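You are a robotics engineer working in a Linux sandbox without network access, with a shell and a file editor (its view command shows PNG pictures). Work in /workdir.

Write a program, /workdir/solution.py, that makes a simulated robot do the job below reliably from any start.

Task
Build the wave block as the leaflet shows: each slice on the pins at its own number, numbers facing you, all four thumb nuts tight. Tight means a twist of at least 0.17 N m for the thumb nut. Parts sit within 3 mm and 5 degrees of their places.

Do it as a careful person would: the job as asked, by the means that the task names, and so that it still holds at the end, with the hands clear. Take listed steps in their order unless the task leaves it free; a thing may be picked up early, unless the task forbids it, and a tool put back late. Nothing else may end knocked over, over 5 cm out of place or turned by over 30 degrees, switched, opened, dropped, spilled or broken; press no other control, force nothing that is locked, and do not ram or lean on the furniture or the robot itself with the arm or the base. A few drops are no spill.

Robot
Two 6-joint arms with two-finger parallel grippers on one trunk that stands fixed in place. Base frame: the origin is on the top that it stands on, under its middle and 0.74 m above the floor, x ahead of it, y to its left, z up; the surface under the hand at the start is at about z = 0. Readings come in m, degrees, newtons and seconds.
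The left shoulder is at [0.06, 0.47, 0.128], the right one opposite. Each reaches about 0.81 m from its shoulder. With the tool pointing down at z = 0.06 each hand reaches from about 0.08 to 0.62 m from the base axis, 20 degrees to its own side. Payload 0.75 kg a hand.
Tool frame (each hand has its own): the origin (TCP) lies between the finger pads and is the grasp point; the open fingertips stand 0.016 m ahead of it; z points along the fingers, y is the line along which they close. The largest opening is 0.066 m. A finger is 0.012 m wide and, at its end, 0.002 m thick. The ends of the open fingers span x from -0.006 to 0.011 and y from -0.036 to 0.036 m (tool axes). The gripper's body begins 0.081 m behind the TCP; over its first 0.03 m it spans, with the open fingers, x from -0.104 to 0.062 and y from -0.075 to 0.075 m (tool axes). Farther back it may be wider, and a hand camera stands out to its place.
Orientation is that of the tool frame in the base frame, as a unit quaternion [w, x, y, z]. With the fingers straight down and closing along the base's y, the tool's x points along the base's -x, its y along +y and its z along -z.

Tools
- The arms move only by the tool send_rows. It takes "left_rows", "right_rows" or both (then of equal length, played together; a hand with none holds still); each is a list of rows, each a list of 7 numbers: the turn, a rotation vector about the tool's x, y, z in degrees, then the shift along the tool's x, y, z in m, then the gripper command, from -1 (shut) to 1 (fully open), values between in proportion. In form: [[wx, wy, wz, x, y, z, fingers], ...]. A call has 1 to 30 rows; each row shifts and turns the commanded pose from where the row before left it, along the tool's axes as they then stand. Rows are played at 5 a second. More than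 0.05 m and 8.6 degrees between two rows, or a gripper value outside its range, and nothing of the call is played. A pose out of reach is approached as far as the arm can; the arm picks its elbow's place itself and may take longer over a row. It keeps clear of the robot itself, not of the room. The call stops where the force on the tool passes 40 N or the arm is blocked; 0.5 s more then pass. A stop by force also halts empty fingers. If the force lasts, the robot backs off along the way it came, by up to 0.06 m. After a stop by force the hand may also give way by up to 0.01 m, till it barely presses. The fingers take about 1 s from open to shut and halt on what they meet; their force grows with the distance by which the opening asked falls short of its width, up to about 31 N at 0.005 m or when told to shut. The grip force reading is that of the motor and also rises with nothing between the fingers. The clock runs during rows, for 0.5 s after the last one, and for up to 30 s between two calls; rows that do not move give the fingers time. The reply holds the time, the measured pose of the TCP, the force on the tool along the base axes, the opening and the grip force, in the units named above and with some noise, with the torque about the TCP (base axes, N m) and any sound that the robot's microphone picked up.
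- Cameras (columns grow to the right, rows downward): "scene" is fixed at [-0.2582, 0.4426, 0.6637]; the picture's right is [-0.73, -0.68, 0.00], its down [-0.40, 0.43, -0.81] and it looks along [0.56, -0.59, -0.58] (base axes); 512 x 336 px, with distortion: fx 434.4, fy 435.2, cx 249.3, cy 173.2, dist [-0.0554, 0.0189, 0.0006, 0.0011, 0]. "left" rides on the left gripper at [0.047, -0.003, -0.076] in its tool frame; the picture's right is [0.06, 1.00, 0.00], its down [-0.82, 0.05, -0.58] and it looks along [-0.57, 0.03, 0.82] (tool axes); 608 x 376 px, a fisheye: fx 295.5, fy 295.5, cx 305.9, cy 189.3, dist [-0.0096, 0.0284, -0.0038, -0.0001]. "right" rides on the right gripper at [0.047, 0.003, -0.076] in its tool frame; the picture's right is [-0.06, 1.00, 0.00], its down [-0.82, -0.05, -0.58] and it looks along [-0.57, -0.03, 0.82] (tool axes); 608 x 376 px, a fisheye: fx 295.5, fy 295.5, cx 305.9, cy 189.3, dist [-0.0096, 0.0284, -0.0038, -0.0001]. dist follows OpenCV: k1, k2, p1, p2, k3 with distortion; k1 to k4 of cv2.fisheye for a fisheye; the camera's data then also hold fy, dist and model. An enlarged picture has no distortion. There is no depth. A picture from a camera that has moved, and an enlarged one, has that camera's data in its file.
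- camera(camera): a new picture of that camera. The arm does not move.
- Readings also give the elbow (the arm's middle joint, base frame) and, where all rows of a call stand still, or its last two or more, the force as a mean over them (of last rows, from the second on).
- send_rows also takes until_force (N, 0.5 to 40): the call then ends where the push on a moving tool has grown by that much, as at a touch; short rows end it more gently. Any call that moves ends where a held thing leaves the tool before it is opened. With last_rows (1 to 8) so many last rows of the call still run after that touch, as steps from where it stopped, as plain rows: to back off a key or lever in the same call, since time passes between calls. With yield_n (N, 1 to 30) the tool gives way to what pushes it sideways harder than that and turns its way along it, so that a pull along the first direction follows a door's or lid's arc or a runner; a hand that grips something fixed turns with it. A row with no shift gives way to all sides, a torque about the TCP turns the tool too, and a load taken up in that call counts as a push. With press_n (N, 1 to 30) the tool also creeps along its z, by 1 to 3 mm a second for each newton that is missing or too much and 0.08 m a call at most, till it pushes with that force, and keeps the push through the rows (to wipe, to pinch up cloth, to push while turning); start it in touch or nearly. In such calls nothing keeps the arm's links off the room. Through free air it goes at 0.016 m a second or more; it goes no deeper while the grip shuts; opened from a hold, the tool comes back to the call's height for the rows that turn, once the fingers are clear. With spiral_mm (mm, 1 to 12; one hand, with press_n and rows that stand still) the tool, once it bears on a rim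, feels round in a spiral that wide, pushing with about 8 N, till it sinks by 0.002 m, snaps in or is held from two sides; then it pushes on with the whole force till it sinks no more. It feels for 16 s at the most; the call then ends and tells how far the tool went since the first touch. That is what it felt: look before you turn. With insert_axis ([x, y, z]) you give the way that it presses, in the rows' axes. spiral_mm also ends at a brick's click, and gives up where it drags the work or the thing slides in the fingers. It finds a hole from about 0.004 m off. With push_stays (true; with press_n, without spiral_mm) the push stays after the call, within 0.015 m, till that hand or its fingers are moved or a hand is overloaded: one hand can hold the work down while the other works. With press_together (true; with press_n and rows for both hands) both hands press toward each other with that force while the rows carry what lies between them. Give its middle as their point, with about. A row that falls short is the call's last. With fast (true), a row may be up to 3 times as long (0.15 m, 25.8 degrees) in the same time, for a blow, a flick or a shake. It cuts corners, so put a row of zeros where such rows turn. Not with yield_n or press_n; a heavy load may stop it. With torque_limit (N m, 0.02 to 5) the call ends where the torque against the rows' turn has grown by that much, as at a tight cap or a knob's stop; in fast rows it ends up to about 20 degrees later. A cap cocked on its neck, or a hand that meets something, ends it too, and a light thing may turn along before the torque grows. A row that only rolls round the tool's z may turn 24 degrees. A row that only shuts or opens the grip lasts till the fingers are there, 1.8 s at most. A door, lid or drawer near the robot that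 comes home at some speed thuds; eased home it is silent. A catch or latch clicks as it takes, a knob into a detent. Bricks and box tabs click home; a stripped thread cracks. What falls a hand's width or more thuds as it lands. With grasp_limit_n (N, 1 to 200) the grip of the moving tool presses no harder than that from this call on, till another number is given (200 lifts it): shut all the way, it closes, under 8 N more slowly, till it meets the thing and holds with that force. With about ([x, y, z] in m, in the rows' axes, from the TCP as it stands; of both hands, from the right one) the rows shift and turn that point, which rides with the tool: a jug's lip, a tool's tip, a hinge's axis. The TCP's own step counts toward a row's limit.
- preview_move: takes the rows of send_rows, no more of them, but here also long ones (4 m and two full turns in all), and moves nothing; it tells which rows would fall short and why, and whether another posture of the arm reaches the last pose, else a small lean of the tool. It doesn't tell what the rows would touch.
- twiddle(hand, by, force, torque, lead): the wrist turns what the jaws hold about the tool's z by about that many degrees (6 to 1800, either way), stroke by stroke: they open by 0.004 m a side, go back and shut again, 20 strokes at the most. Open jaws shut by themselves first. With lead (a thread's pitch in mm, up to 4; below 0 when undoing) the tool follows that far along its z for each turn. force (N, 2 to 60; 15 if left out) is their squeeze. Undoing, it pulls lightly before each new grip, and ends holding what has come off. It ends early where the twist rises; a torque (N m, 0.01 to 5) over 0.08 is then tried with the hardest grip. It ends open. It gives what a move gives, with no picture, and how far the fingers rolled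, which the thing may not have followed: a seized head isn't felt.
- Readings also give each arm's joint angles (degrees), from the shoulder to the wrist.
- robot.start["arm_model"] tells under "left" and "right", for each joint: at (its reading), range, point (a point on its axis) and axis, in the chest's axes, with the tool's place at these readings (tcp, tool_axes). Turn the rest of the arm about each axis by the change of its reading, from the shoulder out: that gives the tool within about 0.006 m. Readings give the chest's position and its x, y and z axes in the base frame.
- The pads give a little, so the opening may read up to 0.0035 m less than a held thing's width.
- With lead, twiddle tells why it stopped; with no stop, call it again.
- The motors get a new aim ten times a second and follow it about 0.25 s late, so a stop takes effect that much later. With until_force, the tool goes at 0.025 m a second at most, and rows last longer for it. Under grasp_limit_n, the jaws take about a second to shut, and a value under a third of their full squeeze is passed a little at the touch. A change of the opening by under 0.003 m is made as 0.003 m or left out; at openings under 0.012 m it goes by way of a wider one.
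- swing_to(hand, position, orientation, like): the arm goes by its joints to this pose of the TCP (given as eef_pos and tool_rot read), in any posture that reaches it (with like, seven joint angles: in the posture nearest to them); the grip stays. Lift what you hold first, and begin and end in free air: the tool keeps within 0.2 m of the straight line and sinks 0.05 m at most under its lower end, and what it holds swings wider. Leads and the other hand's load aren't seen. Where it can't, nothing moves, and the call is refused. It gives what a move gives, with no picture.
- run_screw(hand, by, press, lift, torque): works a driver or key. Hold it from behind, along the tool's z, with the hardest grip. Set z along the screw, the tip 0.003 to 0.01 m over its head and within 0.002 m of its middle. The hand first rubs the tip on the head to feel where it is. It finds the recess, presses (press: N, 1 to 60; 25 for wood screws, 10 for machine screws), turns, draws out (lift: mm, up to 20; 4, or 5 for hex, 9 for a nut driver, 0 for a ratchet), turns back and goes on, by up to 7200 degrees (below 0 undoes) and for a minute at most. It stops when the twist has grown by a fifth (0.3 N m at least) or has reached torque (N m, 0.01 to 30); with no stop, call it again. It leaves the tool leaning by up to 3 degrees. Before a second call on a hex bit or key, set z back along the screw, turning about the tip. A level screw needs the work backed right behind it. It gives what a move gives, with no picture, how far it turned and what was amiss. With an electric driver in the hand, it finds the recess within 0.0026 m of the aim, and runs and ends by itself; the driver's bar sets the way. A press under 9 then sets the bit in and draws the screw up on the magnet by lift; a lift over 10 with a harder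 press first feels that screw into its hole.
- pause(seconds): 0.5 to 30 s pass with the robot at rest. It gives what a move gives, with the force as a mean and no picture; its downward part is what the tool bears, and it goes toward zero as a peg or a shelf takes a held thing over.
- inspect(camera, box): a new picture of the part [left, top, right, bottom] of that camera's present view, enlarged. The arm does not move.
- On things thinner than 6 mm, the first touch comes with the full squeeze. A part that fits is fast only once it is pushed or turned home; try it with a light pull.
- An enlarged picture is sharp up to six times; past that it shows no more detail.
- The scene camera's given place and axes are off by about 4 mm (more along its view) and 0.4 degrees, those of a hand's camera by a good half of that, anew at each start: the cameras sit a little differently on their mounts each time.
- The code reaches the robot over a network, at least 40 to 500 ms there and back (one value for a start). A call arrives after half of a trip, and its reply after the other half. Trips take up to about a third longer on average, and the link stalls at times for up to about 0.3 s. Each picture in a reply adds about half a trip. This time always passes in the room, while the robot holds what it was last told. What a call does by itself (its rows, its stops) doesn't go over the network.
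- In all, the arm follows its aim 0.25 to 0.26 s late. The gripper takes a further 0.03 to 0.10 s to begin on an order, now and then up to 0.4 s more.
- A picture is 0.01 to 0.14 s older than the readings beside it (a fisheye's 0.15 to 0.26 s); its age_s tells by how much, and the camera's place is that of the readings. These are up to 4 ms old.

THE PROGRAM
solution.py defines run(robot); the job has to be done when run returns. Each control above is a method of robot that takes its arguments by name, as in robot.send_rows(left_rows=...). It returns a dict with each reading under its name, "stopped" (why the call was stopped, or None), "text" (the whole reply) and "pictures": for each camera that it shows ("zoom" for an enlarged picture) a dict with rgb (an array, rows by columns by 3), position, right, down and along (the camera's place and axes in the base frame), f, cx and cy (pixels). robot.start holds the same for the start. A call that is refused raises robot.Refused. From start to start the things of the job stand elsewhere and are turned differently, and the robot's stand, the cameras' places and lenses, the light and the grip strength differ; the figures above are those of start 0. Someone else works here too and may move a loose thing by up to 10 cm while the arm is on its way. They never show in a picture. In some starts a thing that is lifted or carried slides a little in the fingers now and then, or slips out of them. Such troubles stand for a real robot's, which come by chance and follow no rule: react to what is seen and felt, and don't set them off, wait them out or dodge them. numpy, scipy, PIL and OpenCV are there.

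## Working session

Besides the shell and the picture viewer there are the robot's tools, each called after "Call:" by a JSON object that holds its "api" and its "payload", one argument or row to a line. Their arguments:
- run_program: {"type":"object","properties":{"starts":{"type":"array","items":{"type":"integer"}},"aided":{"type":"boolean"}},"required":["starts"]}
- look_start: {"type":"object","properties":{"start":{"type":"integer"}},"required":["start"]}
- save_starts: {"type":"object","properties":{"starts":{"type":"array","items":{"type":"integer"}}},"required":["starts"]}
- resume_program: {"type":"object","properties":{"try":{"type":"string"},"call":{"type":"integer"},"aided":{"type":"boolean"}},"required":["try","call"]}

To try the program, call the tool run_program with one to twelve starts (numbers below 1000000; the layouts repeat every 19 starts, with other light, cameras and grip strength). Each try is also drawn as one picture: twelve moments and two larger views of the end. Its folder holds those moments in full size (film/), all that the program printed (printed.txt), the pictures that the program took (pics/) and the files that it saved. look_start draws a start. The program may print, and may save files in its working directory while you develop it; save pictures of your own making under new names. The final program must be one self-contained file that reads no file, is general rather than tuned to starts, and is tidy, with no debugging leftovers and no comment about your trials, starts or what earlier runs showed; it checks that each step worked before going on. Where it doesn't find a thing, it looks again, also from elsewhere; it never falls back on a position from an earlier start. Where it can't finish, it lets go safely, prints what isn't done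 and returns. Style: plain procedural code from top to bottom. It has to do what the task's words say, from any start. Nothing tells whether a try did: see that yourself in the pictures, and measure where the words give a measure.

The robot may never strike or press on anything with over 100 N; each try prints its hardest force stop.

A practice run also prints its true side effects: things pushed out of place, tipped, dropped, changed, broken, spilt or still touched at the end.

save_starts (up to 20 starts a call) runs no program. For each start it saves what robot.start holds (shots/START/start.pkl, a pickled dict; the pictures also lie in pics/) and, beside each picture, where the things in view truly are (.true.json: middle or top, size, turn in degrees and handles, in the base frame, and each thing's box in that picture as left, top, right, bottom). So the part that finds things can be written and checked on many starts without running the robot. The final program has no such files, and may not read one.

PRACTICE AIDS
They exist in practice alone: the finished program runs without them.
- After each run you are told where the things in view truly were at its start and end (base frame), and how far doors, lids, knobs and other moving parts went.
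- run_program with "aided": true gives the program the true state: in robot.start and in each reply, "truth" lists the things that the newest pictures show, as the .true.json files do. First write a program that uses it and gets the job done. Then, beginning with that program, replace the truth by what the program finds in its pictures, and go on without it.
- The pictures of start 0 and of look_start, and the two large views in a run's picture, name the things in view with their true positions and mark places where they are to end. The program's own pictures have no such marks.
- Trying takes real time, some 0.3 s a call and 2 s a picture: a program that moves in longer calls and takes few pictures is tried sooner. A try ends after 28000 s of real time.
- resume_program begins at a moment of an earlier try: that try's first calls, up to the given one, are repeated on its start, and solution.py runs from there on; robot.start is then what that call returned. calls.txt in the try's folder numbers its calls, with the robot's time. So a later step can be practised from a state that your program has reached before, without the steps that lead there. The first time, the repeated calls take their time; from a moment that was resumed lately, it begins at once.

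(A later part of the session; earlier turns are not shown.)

```bash
cd /workdir && cat src/40_arm.py && cat src/80_nuts.py
```

```text
# ---------------------------------------------------------------- the arms

def pointing(yaw, lean=0.0, side=0.0):
    """Tool axes: straight down with the camera looking along yaw, then leant back and to the side."""
    return turn("z", yaw) @ turn("y", lean) @ turn("x", side) @ DOWN


def arm_points(arm, joints):
    """Elbow, wrist and the tool's pose for these joint angles."""
    rotation = turn("z", joints[0]) @ turn("y", joints[1])
    elbow = arm["shoulder"] + rotation @ UPPER_ARM
    rotation = rotation @ turn("y", joints[2])
    wrist = elbow + rotation[:, 2] * FOREARM
    rotation = rotation @ turn("z", joints[3]) @ turn("y", joints[4]) @ turn("z", joints[5])
    return elbow, wrist, frame(wrist + rotation[:, 2] * WRIST_TO_TCP, rotation)


def solve_joints(arm, pose):
    """Joint angles with the elbow up that put the tool there, or as near as the arm's length lets it."""
    x, y, z = pose[:3, 3] - pose[:3, 2] * WRIST_TO_TCP - arm["shoulder"]
    upper, crook = math.hypot(UPPER_ARM[0], UPPER_ARM[2]), math.atan2(UPPER_ARM[0], UPPER_ARM[2])
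    span = min(max(math.sqrt(x * x + y * y + z * z), 0.02), upper + FOREARM - 1e-6)
    swing = math.degrees(math.atan2(y, x))
    rise = math.acos((upper ** 2 + span ** 2 - FOREARM ** 2) / (2 * upper * span))
    shoulder = math.degrees(math.atan2(math.hypot(x, y), z) - rise - crook)
    elbow = math.degrees(math.acos((span ** 2 - upper ** 2 - FOREARM ** 2) / (2 * upper * FOREARM)) + crook)
    rest = (turn("z", swing) @ turn("y", shoulder + elbow)).T @ pose[:3, :3]
    wrist = math.atan2(rest[1, 2], rest[0, 2]), math.acos(min(1.0, rest[2, 2])), math.atan2(rest[2, 1], -rest[2, 0])
    return np.array([swing, shoulder, elbow, *np.degrees(wrist)])


def tool_at(arm, joints):
    """Where the fingers truly are at these joint readings."""
    return arm_points(arm, joints + arm["offsets"])[2] @ arm["tweak"]


def joints_for(arm, pose, margin=0.0):
    """The joint readings at which the fingers truly are at this pose, or None out of reach."""
    true = solve_joints(arm, pose @ inverse(arm["tweak"]))
    joints = true - arm["offsets"]
    within = np.all(joints > JOINT_LOW + margin) and np.all(joints < JOINT_HIGH - margin)
    return joints if within and true[2] > STRAIGHT_ELBOW else None


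def take_readings(job, reply):
    for hand, arm in job["arms"].items():
        w, x, y, z = reply[hand + "_tool_rot"]
        arm["read"] = frame(reply[hand + "_eef_pos"], Rotation.from_quat([x, y, z, w]).as_matrix())
        arm["joints"] = solve_joints(arm, arm["read"])
        arm["pose"] = tool_at(arm, arm["joints"])
        arm["gap"] = reply[hand + "_finger_gap"]
        arm["force"], arm["torque"] = np.array(reply[hand + "_wrist_force"]), np.array(reply[hand + "_torque"])
        if arm["held"]:
            arm["held"]["pose"] = arm["pose"] @ arm["hold"]


def new_arm(start, hand):
    chest = frame(start["chest position"], np.array(start["chest axes"]).T)
    return {"hand": hand, "shoulder": carry(chest, start["arm_model"][hand]["point"][1]),
            "offsets": np.zeros(6), "tweak": np.eye(4), "mount": np.eye(4), "mount support": 0.0, "bias": np.zeros(6),
            "heading": np.zeros(6), "aim known": True, "grip": 1.0, "held": None, "hold": None, "grasp": None,
            "sightings": [], "failures": []}


def aim_for(arm, joints):
    """The aim that brings the joints here: it leads them against their weight and the friction they meet."""
    elbow, wrist, tool = arm_points(arm, joints)
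    upper, fore, hand = np.diff([arm["shoulder"], elbow, wrist, tool[:3, 3]], axis=0) @ turn("z", joints[0])[:, 0]
    levers = np.array([0, upper + 0.7 * fore + 0.15 * hand, fore + 0.2 * hand, 0, 0, 0])
    lead = arm["heading"] * (JOINT_FRICTION + FRICTION_PER_LEVER * np.abs(levers)) - SAG_PER_LEVER * levers
    return arm_points(arm, joints + lead + arm["bias"])[2]


def rows_between(start, end, grip, count):
    step = step_of(inverse(start) @ end) / count
    return [[*map(float, np.degrees(step[3:])), *map(float, rotation_of(step[3:] * index).T @ step[:3]), float(grip)]
            for index in range(count)]


def aims_along(arm, path):
    aims = []
    for before, joints in zip([arm["joints"]] + path, path):
        arm["heading"] = np.clip((joints - before) / 0.1, -1, 1)
        aims.append(aim_for(arm, joints))
    return aims


def take_reply(job, reply, hands):
    """Keep a move's readings; returns why it stopped, or None."""
    take_readings(job, reply)
    for hand in hands:
        if reply["stopped"]:
            lose_aim(job["arms"][hand])
        elif hand + " hand out of reach" in reply["text"]:
            note('short', reply['text'][reply['text'].find(hand + " hand out of reach"):][:200].replace('\n',' '))
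            job["arms"][hand]["aim known"] = False
    return reply["stopped"]


def play(job, paths, still=0, free=True, **options):
    """Lead each hand that has a path through its joint angles; returns why it stopped, or None."""
    arms = [job["arms"][hand] for hand in paths]
    rows = {arm["hand"]: [] for arm in arms}
    for aims in zip(*(aims_along(arm, paths[arm["hand"]]) for arm in arms)):
        sizes = [apart(arm["aim"], aim) for arm, aim in zip(arms, aims)]
        count = max(int(max(shift / ROW_SHIFT, angle / ROW_TURN)) + 1 for shift, angle in sizes)
        for arm, aim in zip(arms, aims):
            rows[arm["hand"]] += rows_between(arm["aim"], aim, arm["grip"], count)
            arm["aim"] = aim
    for arm in arms:
        rows[arm["hand"]] += [[0.0] * 6 + [float(arm["grip"])]] * still
    for first in range(0, len(rows[arms[0]["hand"]]), ROWS_PER_CALL):
        batch = {hand + "_rows": part[first:first + ROWS_PER_CALL] for hand, part in rows.items()}
        stop = take_reply(job, job["robot"].send_rows(**batch, **options), paths)
        if stop:
            return stop
    for arm in arms if free else ():
        miss = paths[arm["hand"]][-1] - arm["joints"]
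        if not arm["aim known"]:
            arm.update({"aim": aim_for(arm, arm["joints"]), "aim known": True})
        elif np.abs(miss).max() < 3.0:
            arm["bias"] = np.clip(arm["bias"] + 0.5 * np.clip(miss, -1.0, 1.0), -3.0, 3.0)
        else:
            note('big miss', arm['hand'], miss, arm['force'])
            arm["aim known"] = False
    return None


def lose_aim(arm):
    """After a stop or a call that has led the hand by itself, its aim is only roughly known till its next free move."""
    arm.update({"heading": np.zeros(6), "aim known": False})
    arm["aim"] = aim_for(arm, arm["joints"])


def joint_line(arm, start, end, shift=0.04, angle=7.0):
    """Evenly spaced joint angles after start and up to end, about one row apart."""
    poses = [arm_points(arm, start + (end - start) * share)[2] for share in np.linspace(0, 1, 7)]
    sizes = np.array([apart(first, second) for first, second in zip(poses, poses[1:])])
    count = int(6 * (sizes / [shift, angle]).max()) + 1
    return [start + (end - start) * (index + 1) / count for index in range(count)]


def blend(start, end, share):
    step = step_of(inverse(start) @ end)
    return start @ pose_of(step * share)


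def straight_line(arm, end, count):
    """Joint angles along a straight way of the tool to this pose, or None if the arm can't follow it."""
    path = [joints_for(arm, blend(arm["pose"], end, (index + 1) / count), -3.0) for index in range(count)]
    if any(joints is None for joints in path) or np.abs(np.diff([arm["joints"]] + path, axis=0)).max() > 60:
        return None
    return path


def glide(job, goals, pace=0.012, **options):
    """Move the hands straight to their goals, by about pace (m) a row; returns why they stopped, or None."""
    arms = [job["arms"][hand] for hand in goals]
    sizes = [apart(arm["pose"], goals[arm["hand"]]) for arm in arms]
    count = max(int(max(shift / pace, angle / 5.0)) + 1 for shift, angle in sizes)
    paths = {arm["hand"]: straight_line(arm, goals[arm["hand"]], count) for arm in arms}
    if any(path is None for path in paths.values()):
        return "out of reach"
    return play(job, paths, **options)


def settle(job, goals, shift=0.0006, angle=0.4, tries=4):
    """Nudge the hands till they are at their goals or one bears on something; returns whether they are there."""
    pairs = [(job["arms"][hand], goal) for hand, goal in goals.items()]
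    for attempt in range(tries + 1):
        sizes = [apart(arm["pose"], goal) for arm, goal in pairs]
        note('   settle', attempt, *[(job["arms"][hand]["pose"][:3,3]-goal[:3,3])*1000 for hand, goal in goals.items()], sizes[0][1])
        if all(size[0] < shift and size[1] < angle for size in sizes):
            return True
        bearing = any(arm["force"][2] > BEYOND_FRICTION and arm["pose"][2, 3] > goal[2, 3] for arm, goal in pairs)
        if attempt == tries or bearing or glide(job, goals, still=1):
            return False


def grip_for(gap):
    return float(np.clip(2 * gap / FULL_GAP - 1, -1, 1))


def set_gap(job, hands, gap):
    """Open or shut the fingers where they are; a gap of 0 grips with the whole force."""
    for hand in hands:
        job["arms"][hand]["grip"] = grip_for(gap)
    take_reply(job, job["robot"].send_rows(**{hand + "_rows": [[0.0] * 6 + [grip_for(gap)]] for hand in hands}), hands)


def roll(job, hand, degrees, gap, pace, x=0.0, **options):
    """Set the fingers, then roll the tool by pace degrees a row about its z, or about a line this far along its x.

    Returns why it stopped, or None.
    """
    arm = job["arms"][hand]
    arm["grip"], count = grip_for(gap), int(abs(degrees) / pace - 1e-6) + 1
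    step = upright(x, 0, 0, degrees / count) @ frame((-x, 0, 0))
    arm["aim"] = arm["aim"] @ np.linalg.matrix_power(step, count)
    row = [0.0, 0.0, float(degrees / count), *map(float, step[:3, 3]), arm["grip"]]
    rows = [[0.0] * 6 + [arm["grip"]]] + [row] * count
    return take_reply(job, job["robot"].send_rows(**{hand + "_rows": rows}, **options), [hand])


# ---------------------------------------------------------------- the thumb nuts

def is_held_down(arm):
    """Whether the hand is pulling at something that is fast."""
    return is_holding(arm) and arm["force"][2] < -BEYOND_FRICTION


def is_askew(arm):
    """Whether the held nut has slid so far off the tool's axis that the wrist can't turn it on its stud."""
    return np.linalg.norm(arm["hold"][:2, 3]) > 0.0045 or arm["hold"][2, 2] > -math.cos(math.radians(8))


def start_thread(job, hand, place, stroke, feel):
    """Set the held nut on its stud and give it a first turn; returns its seat's middle if it holds under a pull."""
    arm, goals = job["arms"][hand], meet_pins(job, [hand], place)
    if not goals or is_askew(arm):
        return None
    if feel or height_over(arm, goals[hand]) > ENTRY["nut"] + 0.0002:
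        feel_down(job, hand, 6, 0.003)
        lead(job, {hand: held_pose(arm)}, -0.001, 0.003, free=False)
    before = held_pose(arm)
    if height_over(arm, goals[hand]) > ENTRY["nut"] + 0.003 or roll(job, hand, stroke, 0.0, 12) or not is_holding(arm):
        return None
    after = held_pose(arm)
    for height in (0.006, 0.011):
        lead(job, {hand: after}, height, 0.004, free=False)
        note('  pulled', float(held_pose(arm)[2, 3] - after[2, 3])*1000, (after[:3,3]-before[:3,3])*1000, (after[:3,3]-goals[hand][:3,3])*1000, arm['force'], arm['gap'])
        if is_held_down(arm):
            return np.append((before + after)[:2, 3] / 2, goals[hand][2, 3])
    return None


def find_on_stud(job, hand, nut, place):
    """Open the fingers and look whether the nut has stayed on its stud; returns its seat's middle if so."""
    job["arms"][hand]["held"] = None
    set_gap(job, [hand], NUT_GAP)
    rise(job, hand, 0.03)
    view = look(job, hand)
    goal = local_plate(job, view) @ place
    fit = fit_pose([view], nut["shape"], raised(goal, 0.005), spread((1, 1, 3), 1), bodies_of(resting(job), nut))
    shift = fit["pose"][:3, 3] - goal[:3, 3]
    note('  on stud', shift*1000, fit['support'], fit['count'])
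    return goal[:3, 3] if fit["support"] > 0.55 and np.linalg.norm(shift[:2]) < 0.002 else None


def wind_back(job, hand, tool):
    """Open the fingers and bring them back to the start of the stroke, centred on the nut; returns whether they are."""
    arm = job["arms"][hand]
    joints = joints_for(arm, tool, -5.0)
    roll(job, hand, joints[5] - arm["joints"][5], NUT_GAP, 24)
    if apart(arm["pose"], tool)[0] > 0.003 or not arm["aim known"]:
        settle(job, {hand: tool}, 0.0015, 1.0, 3)
        play(job, {hand: [joints, joints]})
    elif apart(arm["pose"], tool)[0] > 0.0016:
        play(job, {hand: [joints, joints]})
    note('  back', (arm['pose'][:3,3]-tool[:3,3])*1000, arm['joints'][5]-joints[5])
    return apart(arm["pose"], tool)[0] < 0.005


def try_twist(job, hand):
    """Grip the nut and turn it on in small steps till it is firm or the pads slip; returns the twist that it bore."""
    arm, twists, borne = job["arms"][hand], [0.0, 0.0], 0.0
    for _ in range(13):
        if roll(job, hand, 4, 0.0, 4, NUT_ON_PADS) or not is_holding(arm):
            break
        twists.append(arm["torque"][2])
        borne = max(borne, min(twists[-3:]), FIRM * (min(twists[-2:]) > FIRM))
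        note('   twist', arm['joints'][5], arm['torque'], arm['force'], arm['gap']*1000, arm['pose'][:3,3]*1000)
        if borne >= FIRM or borne > TIGHT and twists[-1] < borne - 0.08:
            break
    return borne


def tighten(job, nut, snug):
    """Turn a nut on its thread, stroke by stroke, till it is tight, and take the hand off it."""
    hand, tool, stroke = nut["turning"]
    arm, misses, proofs = job["arms"][hand], 0, 0
    for _ in range(3600 // stroke):
        if not wind_back(job, hand, tool @ frame((-NUT_ON_PADS * snug, 0, 0))):
            misses += 1
        elif snug:
            twist = try_twist(job, hand)
            snug, proofs = twist > SNUG, proofs + int(twist > TIGHT) + int(twist >= FIRM)
        else:
            snug = bool(roll(job, hand, stroke, 0.0, 12, torque_limit=SNUG))
            nut["turned"] += stroke
            note('  stroke', arm['joints'][5], arm['gap']*1000, (arm['pose'][:3,3]-tool[:3,3])*1000, arm['torque'][2])
        misses += arm["gap"] < 2 * NUT_RADIUS - 0.006
        if proofs >= 2 or misses >= 3:
            break
    nut["tight"] = proofs > 0
    roll(job, hand, -2, NUT_GAP, 24)
    rise(job, hand, 0.06)
    nut["doubtful"] = nut["turned"] < LEAST_TURN or not is_seated(job, look(job, hand), nut, nut["place"], 0.007)
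    checkpoint(job, 'tightened')


def screw_on(job, hand, place):
    """Put the held nut on its stud and tighten it; returns whether it has taken its thread."""
    arm = job["arms"][hand]
    nut, middle = arm["held"], None
    _, tool, stroke = plan_strokes(job, arm, job["plate"] @ place, bodies_of(resting(job)))
    if not stroke:
        return False
    place = frame(place[:3, 3], turn("z", yaw_of(inverse(job["plate"]) @ tool @ arm["hold"])))
    note('nut', hand, 'stroke', stroke, joints_for(arm, tool))
    for attempt in range(3):
        if carry_to(job, [hand], over_seat(job, nut, job["plate"] @ place), True):
            break
        middle = start_thread(job, hand, place, stroke, attempt > 0)
        if middle is not None or not lift_off(job, [hand], place) or is_askew(arm):
            break
    near = apart(held_pose(arm), job["plate"] @ place)[0] < 0.06
    if middle is None and near and (is_held_down(arm) or not is_holding(arm)):
        middle = find_on_stud(job, hand, nut, place)
    if middle is None:
        return False
    arm["held"] = None
    tool = frame(middle + [0, 0, NUT_TOOL_HEIGHT], tool[:3, :3])
    nut.update(pose=job["plate"] @ place, place=place, turning=(hand, tool, stroke), turned=stroke)
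    checkpoint(job, 'threaded')
    tighten(job, nut, False)
    return True


def go_over(job, nut):
    """Come back to a nut that is on its stud and try it once more, as its neighbours may have eased it."""
    hand, tool, stroke = nut["turning"]
    arm, middle = job["arms"][hand], tool @ frame(rotation=turn("z", stroke / 2))
    make_way_for(job, hand)
    arm["grip"] = grip_for(NUT_GAP + 0.004)
    if travel(job, hand, raised(middle, NUT_HEIGHT + 0.004), careful=True):
        return
    settle(job, {hand: raised(middle, NUT_HEIGHT + 0.004)}, 0.0015, 1.0, 3)
    if not glide(job, {hand: middle}, 0.006, still=1):
        tighten(job, nut, True)
```

```bash
cd /workdir && cat src/75_handle.py
```

```text
# ---------------------------------------------------------------- taking and setting down

def lookout(job, arm, tool):
    """A clear pose behind a grasp from which the camera sees what the fingers will meet, or None."""
    skin, bodies = hand_skin(job, FULL_GAP), bodies_of(resting(job))
    for back in (0.03, 0.0, 0.06):
        for height in np.arange(max(0.04 - back, 0.0), 0.2, 0.01):
            path = way_up(arm, tool, tool[2, 3] - back * tool[2, 2] + height, back)
            if path and clearances(job, [tool_at(arm, path[-1])], skin, bodies)[0][0] > TRAVEL_ROOM + 0.001:
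                return tool_at(arm, path[-1])
    return None


def refit(job, view, part):
    """Fit a loose part anew; returns how well the view bears it out, or None if it shows too little of it."""
    blockers = bodies_of(job["parts"] + job["fixtures"], part)
    guess = slid_to_ends(job, [view], part, at_rest(part), blockers)
    whole = len(visible_edges(dict(view, clear=np.ones_like(view["clear"])), part["shape"], guess, ())[0])
    fit = fit_nearby(view, part["shape"], guess, level_spread(guess, 4, 3), blockers, (9, 6, 4, 2.5, 1.5, 1.5))
    note('  refit', name_of(part), (fit['pose'][:3,3]-at_rest(part)[:3,3])*1000, yaw_of(inverse(guess)@fit['pose']), fit['support'], fit['count'], whole)
    if fit["count"] < max(25, (0.2 if part["kind"] == "bar" else 0.35) * whole):
        return None
    if fit["support"] > SEEN:
        part["pose"] = fit["pose"]
    return fit["support"]


def is_misread(job, view, part):
    """Whether this view shows another number on a slice, or shows it the other way round."""
    scores = number_scores(job, view, part["pose"], bodies_of(resting(job), part))
    note('  number', part['number'], scores[part['number'] - 1, 0], 'best', int(scores.argmax()) // 2 + 1, int(scores.argmax()) % 2, np.sort(scores.ravel())[-2:])
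    return scores.max() > max(0.6, scores[part["number"] - 1, 0] + 0.15)


def observe(job, hand, focus):
    """Look at a part and the loose ones around it; returns whether it is there as it was thought to be."""
    view = look(job, hand)
    clear_clutter(job, [view])
    for part in loose_parts(job):
        if part is not focus and apart(part["pose"], focus["pose"])[0] < 0.12:
            support = refit(job, view, part)
            part["doubtful"] |= support is not None and support < 0.6 * GONE
    support = refit(job, view, focus)
    focus["doubtful"] = support is None or support <= SEEN
    if focus["number"] and not focus["doubtful"] and is_misread(job, view, focus):
        focus["doubtful"] = focus["misread"] = True
    return not focus["doubtful"]


def reach_for(job, part, grasps, slack):
    """Bring the open fingers round a part, looking on the way; returns its pose as each hand sees it, or None."""
    arms, seen = job["arms"], {}
    for hand, grasp in grasps.items():
        arms[hand]["grip"] = grip_for(opening_for(grasp, slack) + 0.02)
        above = lookout(job, arms[hand], part["pose"] @ grasp["pose"])
        if above is None or travel(job, hand, above) or not observe(job, hand, part):
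            return None
        seen[hand], skin = part["pose"], hand_skin(job, opening_for(grasp, slack))
        if clearances(job, [part["pose"] @ grasp["pose"]], skin, bodies_of(resting(job), part))[0][0] < 0:
            note('no room any more')
            return None
    for hand, grasp in grasps.items():
        arms[hand]["grip"], part["pose"] = grip_for(opening_for(grasp, slack)), seen[hand]
        if travel(job, hand, raised(seen[hand] @ grasp["pose"], 0.0025), careful=True):
            return None
        support = refit(job, look(job, hand), part)
        part["doubtful"] = support is not None and support < GONE
        if part["doubtful"] or apart(seen[hand] @ grasp["pose"], part["pose"] @ grasp["pose"])[0] > 0.008:
            return None
        seen[hand] = part["pose"]
    tools = {hand: seen[hand] @ grasp["pose"] for hand, grasp in grasps.items()}
    settle(job, tools, 0.0015, 0.7, 3)
    return seen if all(apart(arms[hand]["pose"], tool)[0] < 0.005 for hand, tool in tools.items()) else None


def is_holding(arm):
    return arm["grasp"]["width"] - 0.006 < arm["gap"] < arm["grasp"]["width"] + 0.002


def pick(job, part, grasps, slack):
    """Take the part with each hand that has a grasp; returns whether all of them hold it."""
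    make_way_for(job, next(iter(grasps)))
    seen = reach_for(job, part, {hand: approach_of(grasp) for hand, grasp in grasps.items()}, slack)
    if not seen:
        return False
    set_gap(job, grasps, 0.0)
    for hand, grasp in grasps.items():
        slip = step_of(inverse(job["arms"][hand]["pose"]) @ seen[hand] @ grasp["pose"])
        hold = pose_of(slip * [1, 0, 1, 0, 1, 0]) @ inverse(grasp["pose"])
        job["arms"][hand].update(held=part, grasp=grasp, hold=hold)
        note('gripped', name_of(part), hand, job['arms'][hand]['gap']*1000, grasp['width']*1000, slip/spread(1,1))
    if not all(is_holding(job["arms"][hand]) for hand in grasps):
        let_go(job, grasps, slack)
        part["doubtful"] = True
    return not part["doubtful"]


def let_go(job, hands, slack):
    """Stop pressing, and open the fingers by slack."""
    arms = [job["arms"][hand] for hand in hands]
    if any(arm["force"][2] > 1.5 * BEYOND_FRICTION for arm in arms):
        play(job, {arm["hand"]: [arm["joints"]] for arm in arms}, free=False)
        note('  eased', *[arm['force'] for arm in arms])
    for arm in arms:
        arm["held"] = None
    set_gap(job, hands, opening_for(arms[0]["grasp"], slack))


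def held_pose(arm):
    return arm["pose"] @ arm["hold"]


def check_hold(job, hand, view):
    """Fit the held part in a view of its hand, as it may have slid between the pads; returns whether it was seen."""
    arm, blockers = job["arms"][hand], bodies_of(resting(job))
    hold = inverse(view["tool"]) @ slid_to_ends(job, [view], arm["held"], view["tool"] @ arm["hold"], blockers)
    pads, closing = carry(inverse(hold), PAD), np.abs(hold[1, :3])
    shape, sigma = shape_about(arm["held"]["shape"], pads), spread(3.0 - 1.5 * closing, 0.7 + 2.3 * closing)
    slides = [(x, z, angle) for z in (0, 0.007, 0.013) for x in (0, -0.005, 0.005) for angle in (0, -7, 7)]
    best = {"support": 0.0}
    for x, z, angle in slides:
        slid = frame(PAD + [x, 0, z], turn("y", angle)) @ frame(-PAD) @ hold @ frame(pads)
        fit = fit_pose([view], shape, view["tool"] @ slid, sigma, blockers, (10, 8, 6, 4, 2.5, 1.5, 1.5))
        if fit["support"] > best["support"] + 0.04:
            best = fit
        if best["support"] > 0.6:
            break
    note('  hold', *([step_of(inverse(view['tool'] @ arm['hold'] @ frame(pads)) @ best['pose'])/spread(1,1), best['support'], best['count'], (x, z, angle)] if 'pose' in best else ['unseen']))
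    if best["support"] < SEEN:
        return False
    arm["hold"] = inverse(view["tool"]) @ best["pose"] @ frame(-pads)
    arm["held"]["pose"] = held_pose(arm)
    return True


def carry_to(job, hands, goal, careful):
    """Take what one hand or both hold to a pose, over whatever is in the way; returns why not, or None."""
    arms = [job["arms"][hand] for hand in hands]
    if len(arms) == 1:
        return travel(job, arms[0]["hand"], goal @ inverse(arms[0]["hold"]), careful)
    start = blend(held_pose(arms[0]), held_pose(arms[1]), 0.5)
    way = bar_way(job, arms[0]["held"], start, goal, bodies_of(resting(job)))
    paths = {arm["hand"]: [joints_for(arm, pose @ inverse(start) @ arm["pose"], -3.0) for pose in way or ()]
             for arm in arms}
    if not way or any(joints is None for path in paths.values() for joints in path):
        return "no clear way"
    return play(job, paths, still=CALM_ROWS)


def lead(job, goals, height, pace=0.006, **options):
    """Take what the hands hold straight to this height over its goal as each hand knows it."""
    return glide(job, {hand: raised(goal, height) @ inverse(job["arms"][hand]["hold"]) for hand, goal in goals.items()},
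                 pace, **options)


def height_over(arm, goal):
    """How high the held part is over its goal, at the place where this hand grips it."""
    return arm["pose"][2, 3] - (goal @ inverse(arm["hold"]))[2, 3]


def put_down(job, hands, spot):
    """Set what the hands hold on the table; returns whether it got there."""
    part, goals = job["arms"][hands[0]]["held"], {}
    if carry_to(job, hands, raised(spot, 0.018), False):
        return False
    for hand in hands:
        check_hold(job, hand, look(job, hand))
        tips = carry(spot @ inverse(job["arms"][hand]["hold"]), hand_skin(job, job["arms"][hand]["gap"]))[:, 2].min()
        goals[hand] = raised(spot, max(0.0, 0.004 - tips))
    if lead(job, goals, 0.007, still=1) or lead(job, goals, -0.002, 0.004, free=False):
        return False
    note('put', name_of(part), (part['pose'][:3,3]-spot[:3,3])*1000, job['arms'][hands[0]]['force'])
    let_go(job, hands, PICK_SLACK)
    part["pose"], part["rest"] = lying_like(part["pose"], spot), spot
    return True


def slide(job, hands, spot):
    """Slide what the hands hold over the table to a spot; returns whether it got there."""
    part = job["arms"][hands[0]]["held"]
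    stop = lead(job, dict.fromkeys(hands, spot), 0.0, 0.005, free=False)
    let_go(job, hands, TIGHT_SLACK)
    part["pose"] = at_rest(part)
    return not stop


# ---------------------------------------------------------------- seating

def work_shape(job):
    """The plate with the slices, spacers and bars that sit on it, as one shape."""
    shape = dict(job["shapes"]["plate"])
    for part in job["parts"]:
        if part["place"] is not None and part["kind"] != "nut":
            own, place = part["shape"], part["place"]
            shape["points"] = np.vstack([shape["points"], carry(place, own["points"][::2])])
            shape["tangents"] = np.vstack([shape["tangents"], own["tangents"][::2] @ place[:3, :3].T])
            shape["solids"] = shape["solids"] + [solid_of(carry(place, solid["corners"])) for solid in own["solids"]]
    return shape


def local_plate(job, view):
    """The plate's pose as this view shows it, which takes out the arm's errors at this place."""
    blockers = bodies_of([part for part in job["parts"] if part["place"] is None or part["kind"] == "nut"])
    fit = fit_nearby(view, work_shape(job), job["plate"], spread((3, 3, 1.5), 0.3), blockers, (8, 6, 4, 2.5, 1.5, 1.5))
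    note('  plate', step_of(inverse(job['plate'])@fit['pose'])/spread(1,1), fit['support'], fit['count'])
    return fit["pose"] if fit["support"] > 0.4 else job["plate"]


def meet_pins(job, hands, place):
    """Sight the held part and its place, and lower it till it bears on its pins or has entered them.

    Returns the pose at which it will sit as each hand sees it, or None if the hands were stopped.
    """
    goals, entry = {}, ENTRY[job["arms"][hands[0]]["held"]["kind"]]
    for hand in hands:
        view = look(job, hand)
        check_hold(job, hand, view)
        goals[hand] = local_plate(job, view) @ place
    for height in (0.007, 0.003):
        if lead(job, goals, entry + height, still=1):
            return None
        note('  off', *[step_of(inverse(goals[h] @ inverse(job['arms'][h]['hold']) @ frame(PAD)) @ job['arms'][h]['pose'] @ frame(PAD))/spread(1,1) for h in hands])
    stop = lead(job, goals, entry - 0.0055, 0.003, free=False)
    note('  enter', *[(1000 * (height_over(job['arms'][h], goals[h]) - entry), *job['arms'][h]['force']) for h in hands])
    return None if stop else goals


def feel_down(job, hand, force, width):
    """Press down and feel round in a spiral this wide (m) till what the hand holds sinks onto its pins."""
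    arm, robot = job["arms"][hand], job["robot"]
    down = [float(value) for value in -arm["aim"][2, :3]]
    reply = robot.send_rows(**{hand + "_rows": [[0.0] * 6 + [arm["grip"]]] * 3}, press_n=force,
                            spiral_mm=1000 * width, insert_axis=down)
    note('  spiral', reply['t'], reply['text'][reply['text'].find('tool went'):][:75].replace('\n',' '))
    if not reply["stopped"]:
        # A spiral that has run out leaves the hand pushing sideways; a stop at a touch takes that push away.
        row = [0.0] * 3 + [0.002 * value for value in down] + [arm["grip"]]
        reply = robot.send_rows(**{hand + "_rows": [row] * 3}, until_force=0.5)
    take_readings(job, reply)
    lose_aim(arm)


def lower_onto(job, hands, place):
    """Lower the held slice, spacer or bar onto its pins or studs; returns whether it is seen to be down."""
    arms, goals = [job["arms"][hand] for hand in hands], meet_pins(job, hands, place)
    if not goals:
        return False
    entered = ENTRY[arms[0]["held"]["kind"]] - 0.0025
    for arm in arms:
        if height_over(arm, goals[arm["hand"]]) > entered:
            feel_down(job, arm["hand"], *((8, 0.004) if len(arms) == 1 else (6, 0.003)))
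    if not all(height_over(arm, goals[arm["hand"]]) < entered and is_holding(arm) for arm in arms):
        return False
    below = {arm["hand"]: raised(held_pose(arm), -height_over(arm, goals[arm["hand"]])) for arm in arms}
    lead(job, below, -0.003, 0.005, free=False)
    note('  down', *[(1000 * height_over(job['arms'][h], goals[h]), *job['arms'][h]['force']) for h in hands])
    for hand in hands:
        check_hold(job, hand, look(job, hand))
    return all(height_over(arm, goals[arm["hand"]]) < 0.005 and is_holding(arm) for arm in arms)


def lift_off(job, hands, place):
    """Raise the held part straight off its pins for another go; returns whether the hands still have it."""
    arms = [job["arms"][hand] for hand in hands]
    if not all(is_holding(arm) for arm in arms):
        return False
    height = (job["plate"] @ place)[2, 3] + ENTRY[arms[0]["held"]["kind"]] + 0.012
    stop = lead(job, {arm["hand"]: raised(held_pose(arm), -held_pose(arm)[2, 3]) for arm in arms}, height, still=1)
    return not stop and all(is_holding(arm) and held_pose(arm)[2, 3] > height - 0.007 for arm in arms)


def is_seated(job, view, part, place, slack=0.0035):
    """Whether the view shows the part on its place; a view from above tells its height only within slack (m)."""
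    goal = local_plate(job, view) @ place
    fit = fit_pose([view], part["shape"], goal, spread(2, 2), bodies_of(job["parts"] + job["fixtures"], part))
    note('  seated', name_of(part), step_of(inverse(goal) @ fit['pose'])/spread(1,1), fit['support'], fit['count'])
    shift = fit["pose"][:3, 3] - goal[:3, 3]
    return (fit["count"] >= 20 and fit["support"] > 0.4 and np.linalg.norm(shift[:2]) < 0.003
            and abs(shift[2]) < slack and apart(goal, fit["pose"])[1] < 4)


def seat(job, hands, place):
    """Put the held slice, spacer or bar on its place in the plate's frame; returns whether it sits there."""
    part = job["arms"][hands[0]]["held"]
    if carry_to(job, hands, over_seat(job, part, job["plate"] @ place), True):
        return False
    for _ in range(4):
        if lower_onto(job, hands, place):
            break
        if not lift_off(job, hands, place):
            return False
    else:
        return False
    let_go(job, hands, SEAT_SLACK)
    part["pose"], part["place"] = job["plate"] @ place, place
    for hand in hands:
        rise(job, hand, 0.06)
    if not all(is_seated(job, look(job, hand), part, place) for hand in hands):
        part["place"] = None
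    return part["place"] is not None
```

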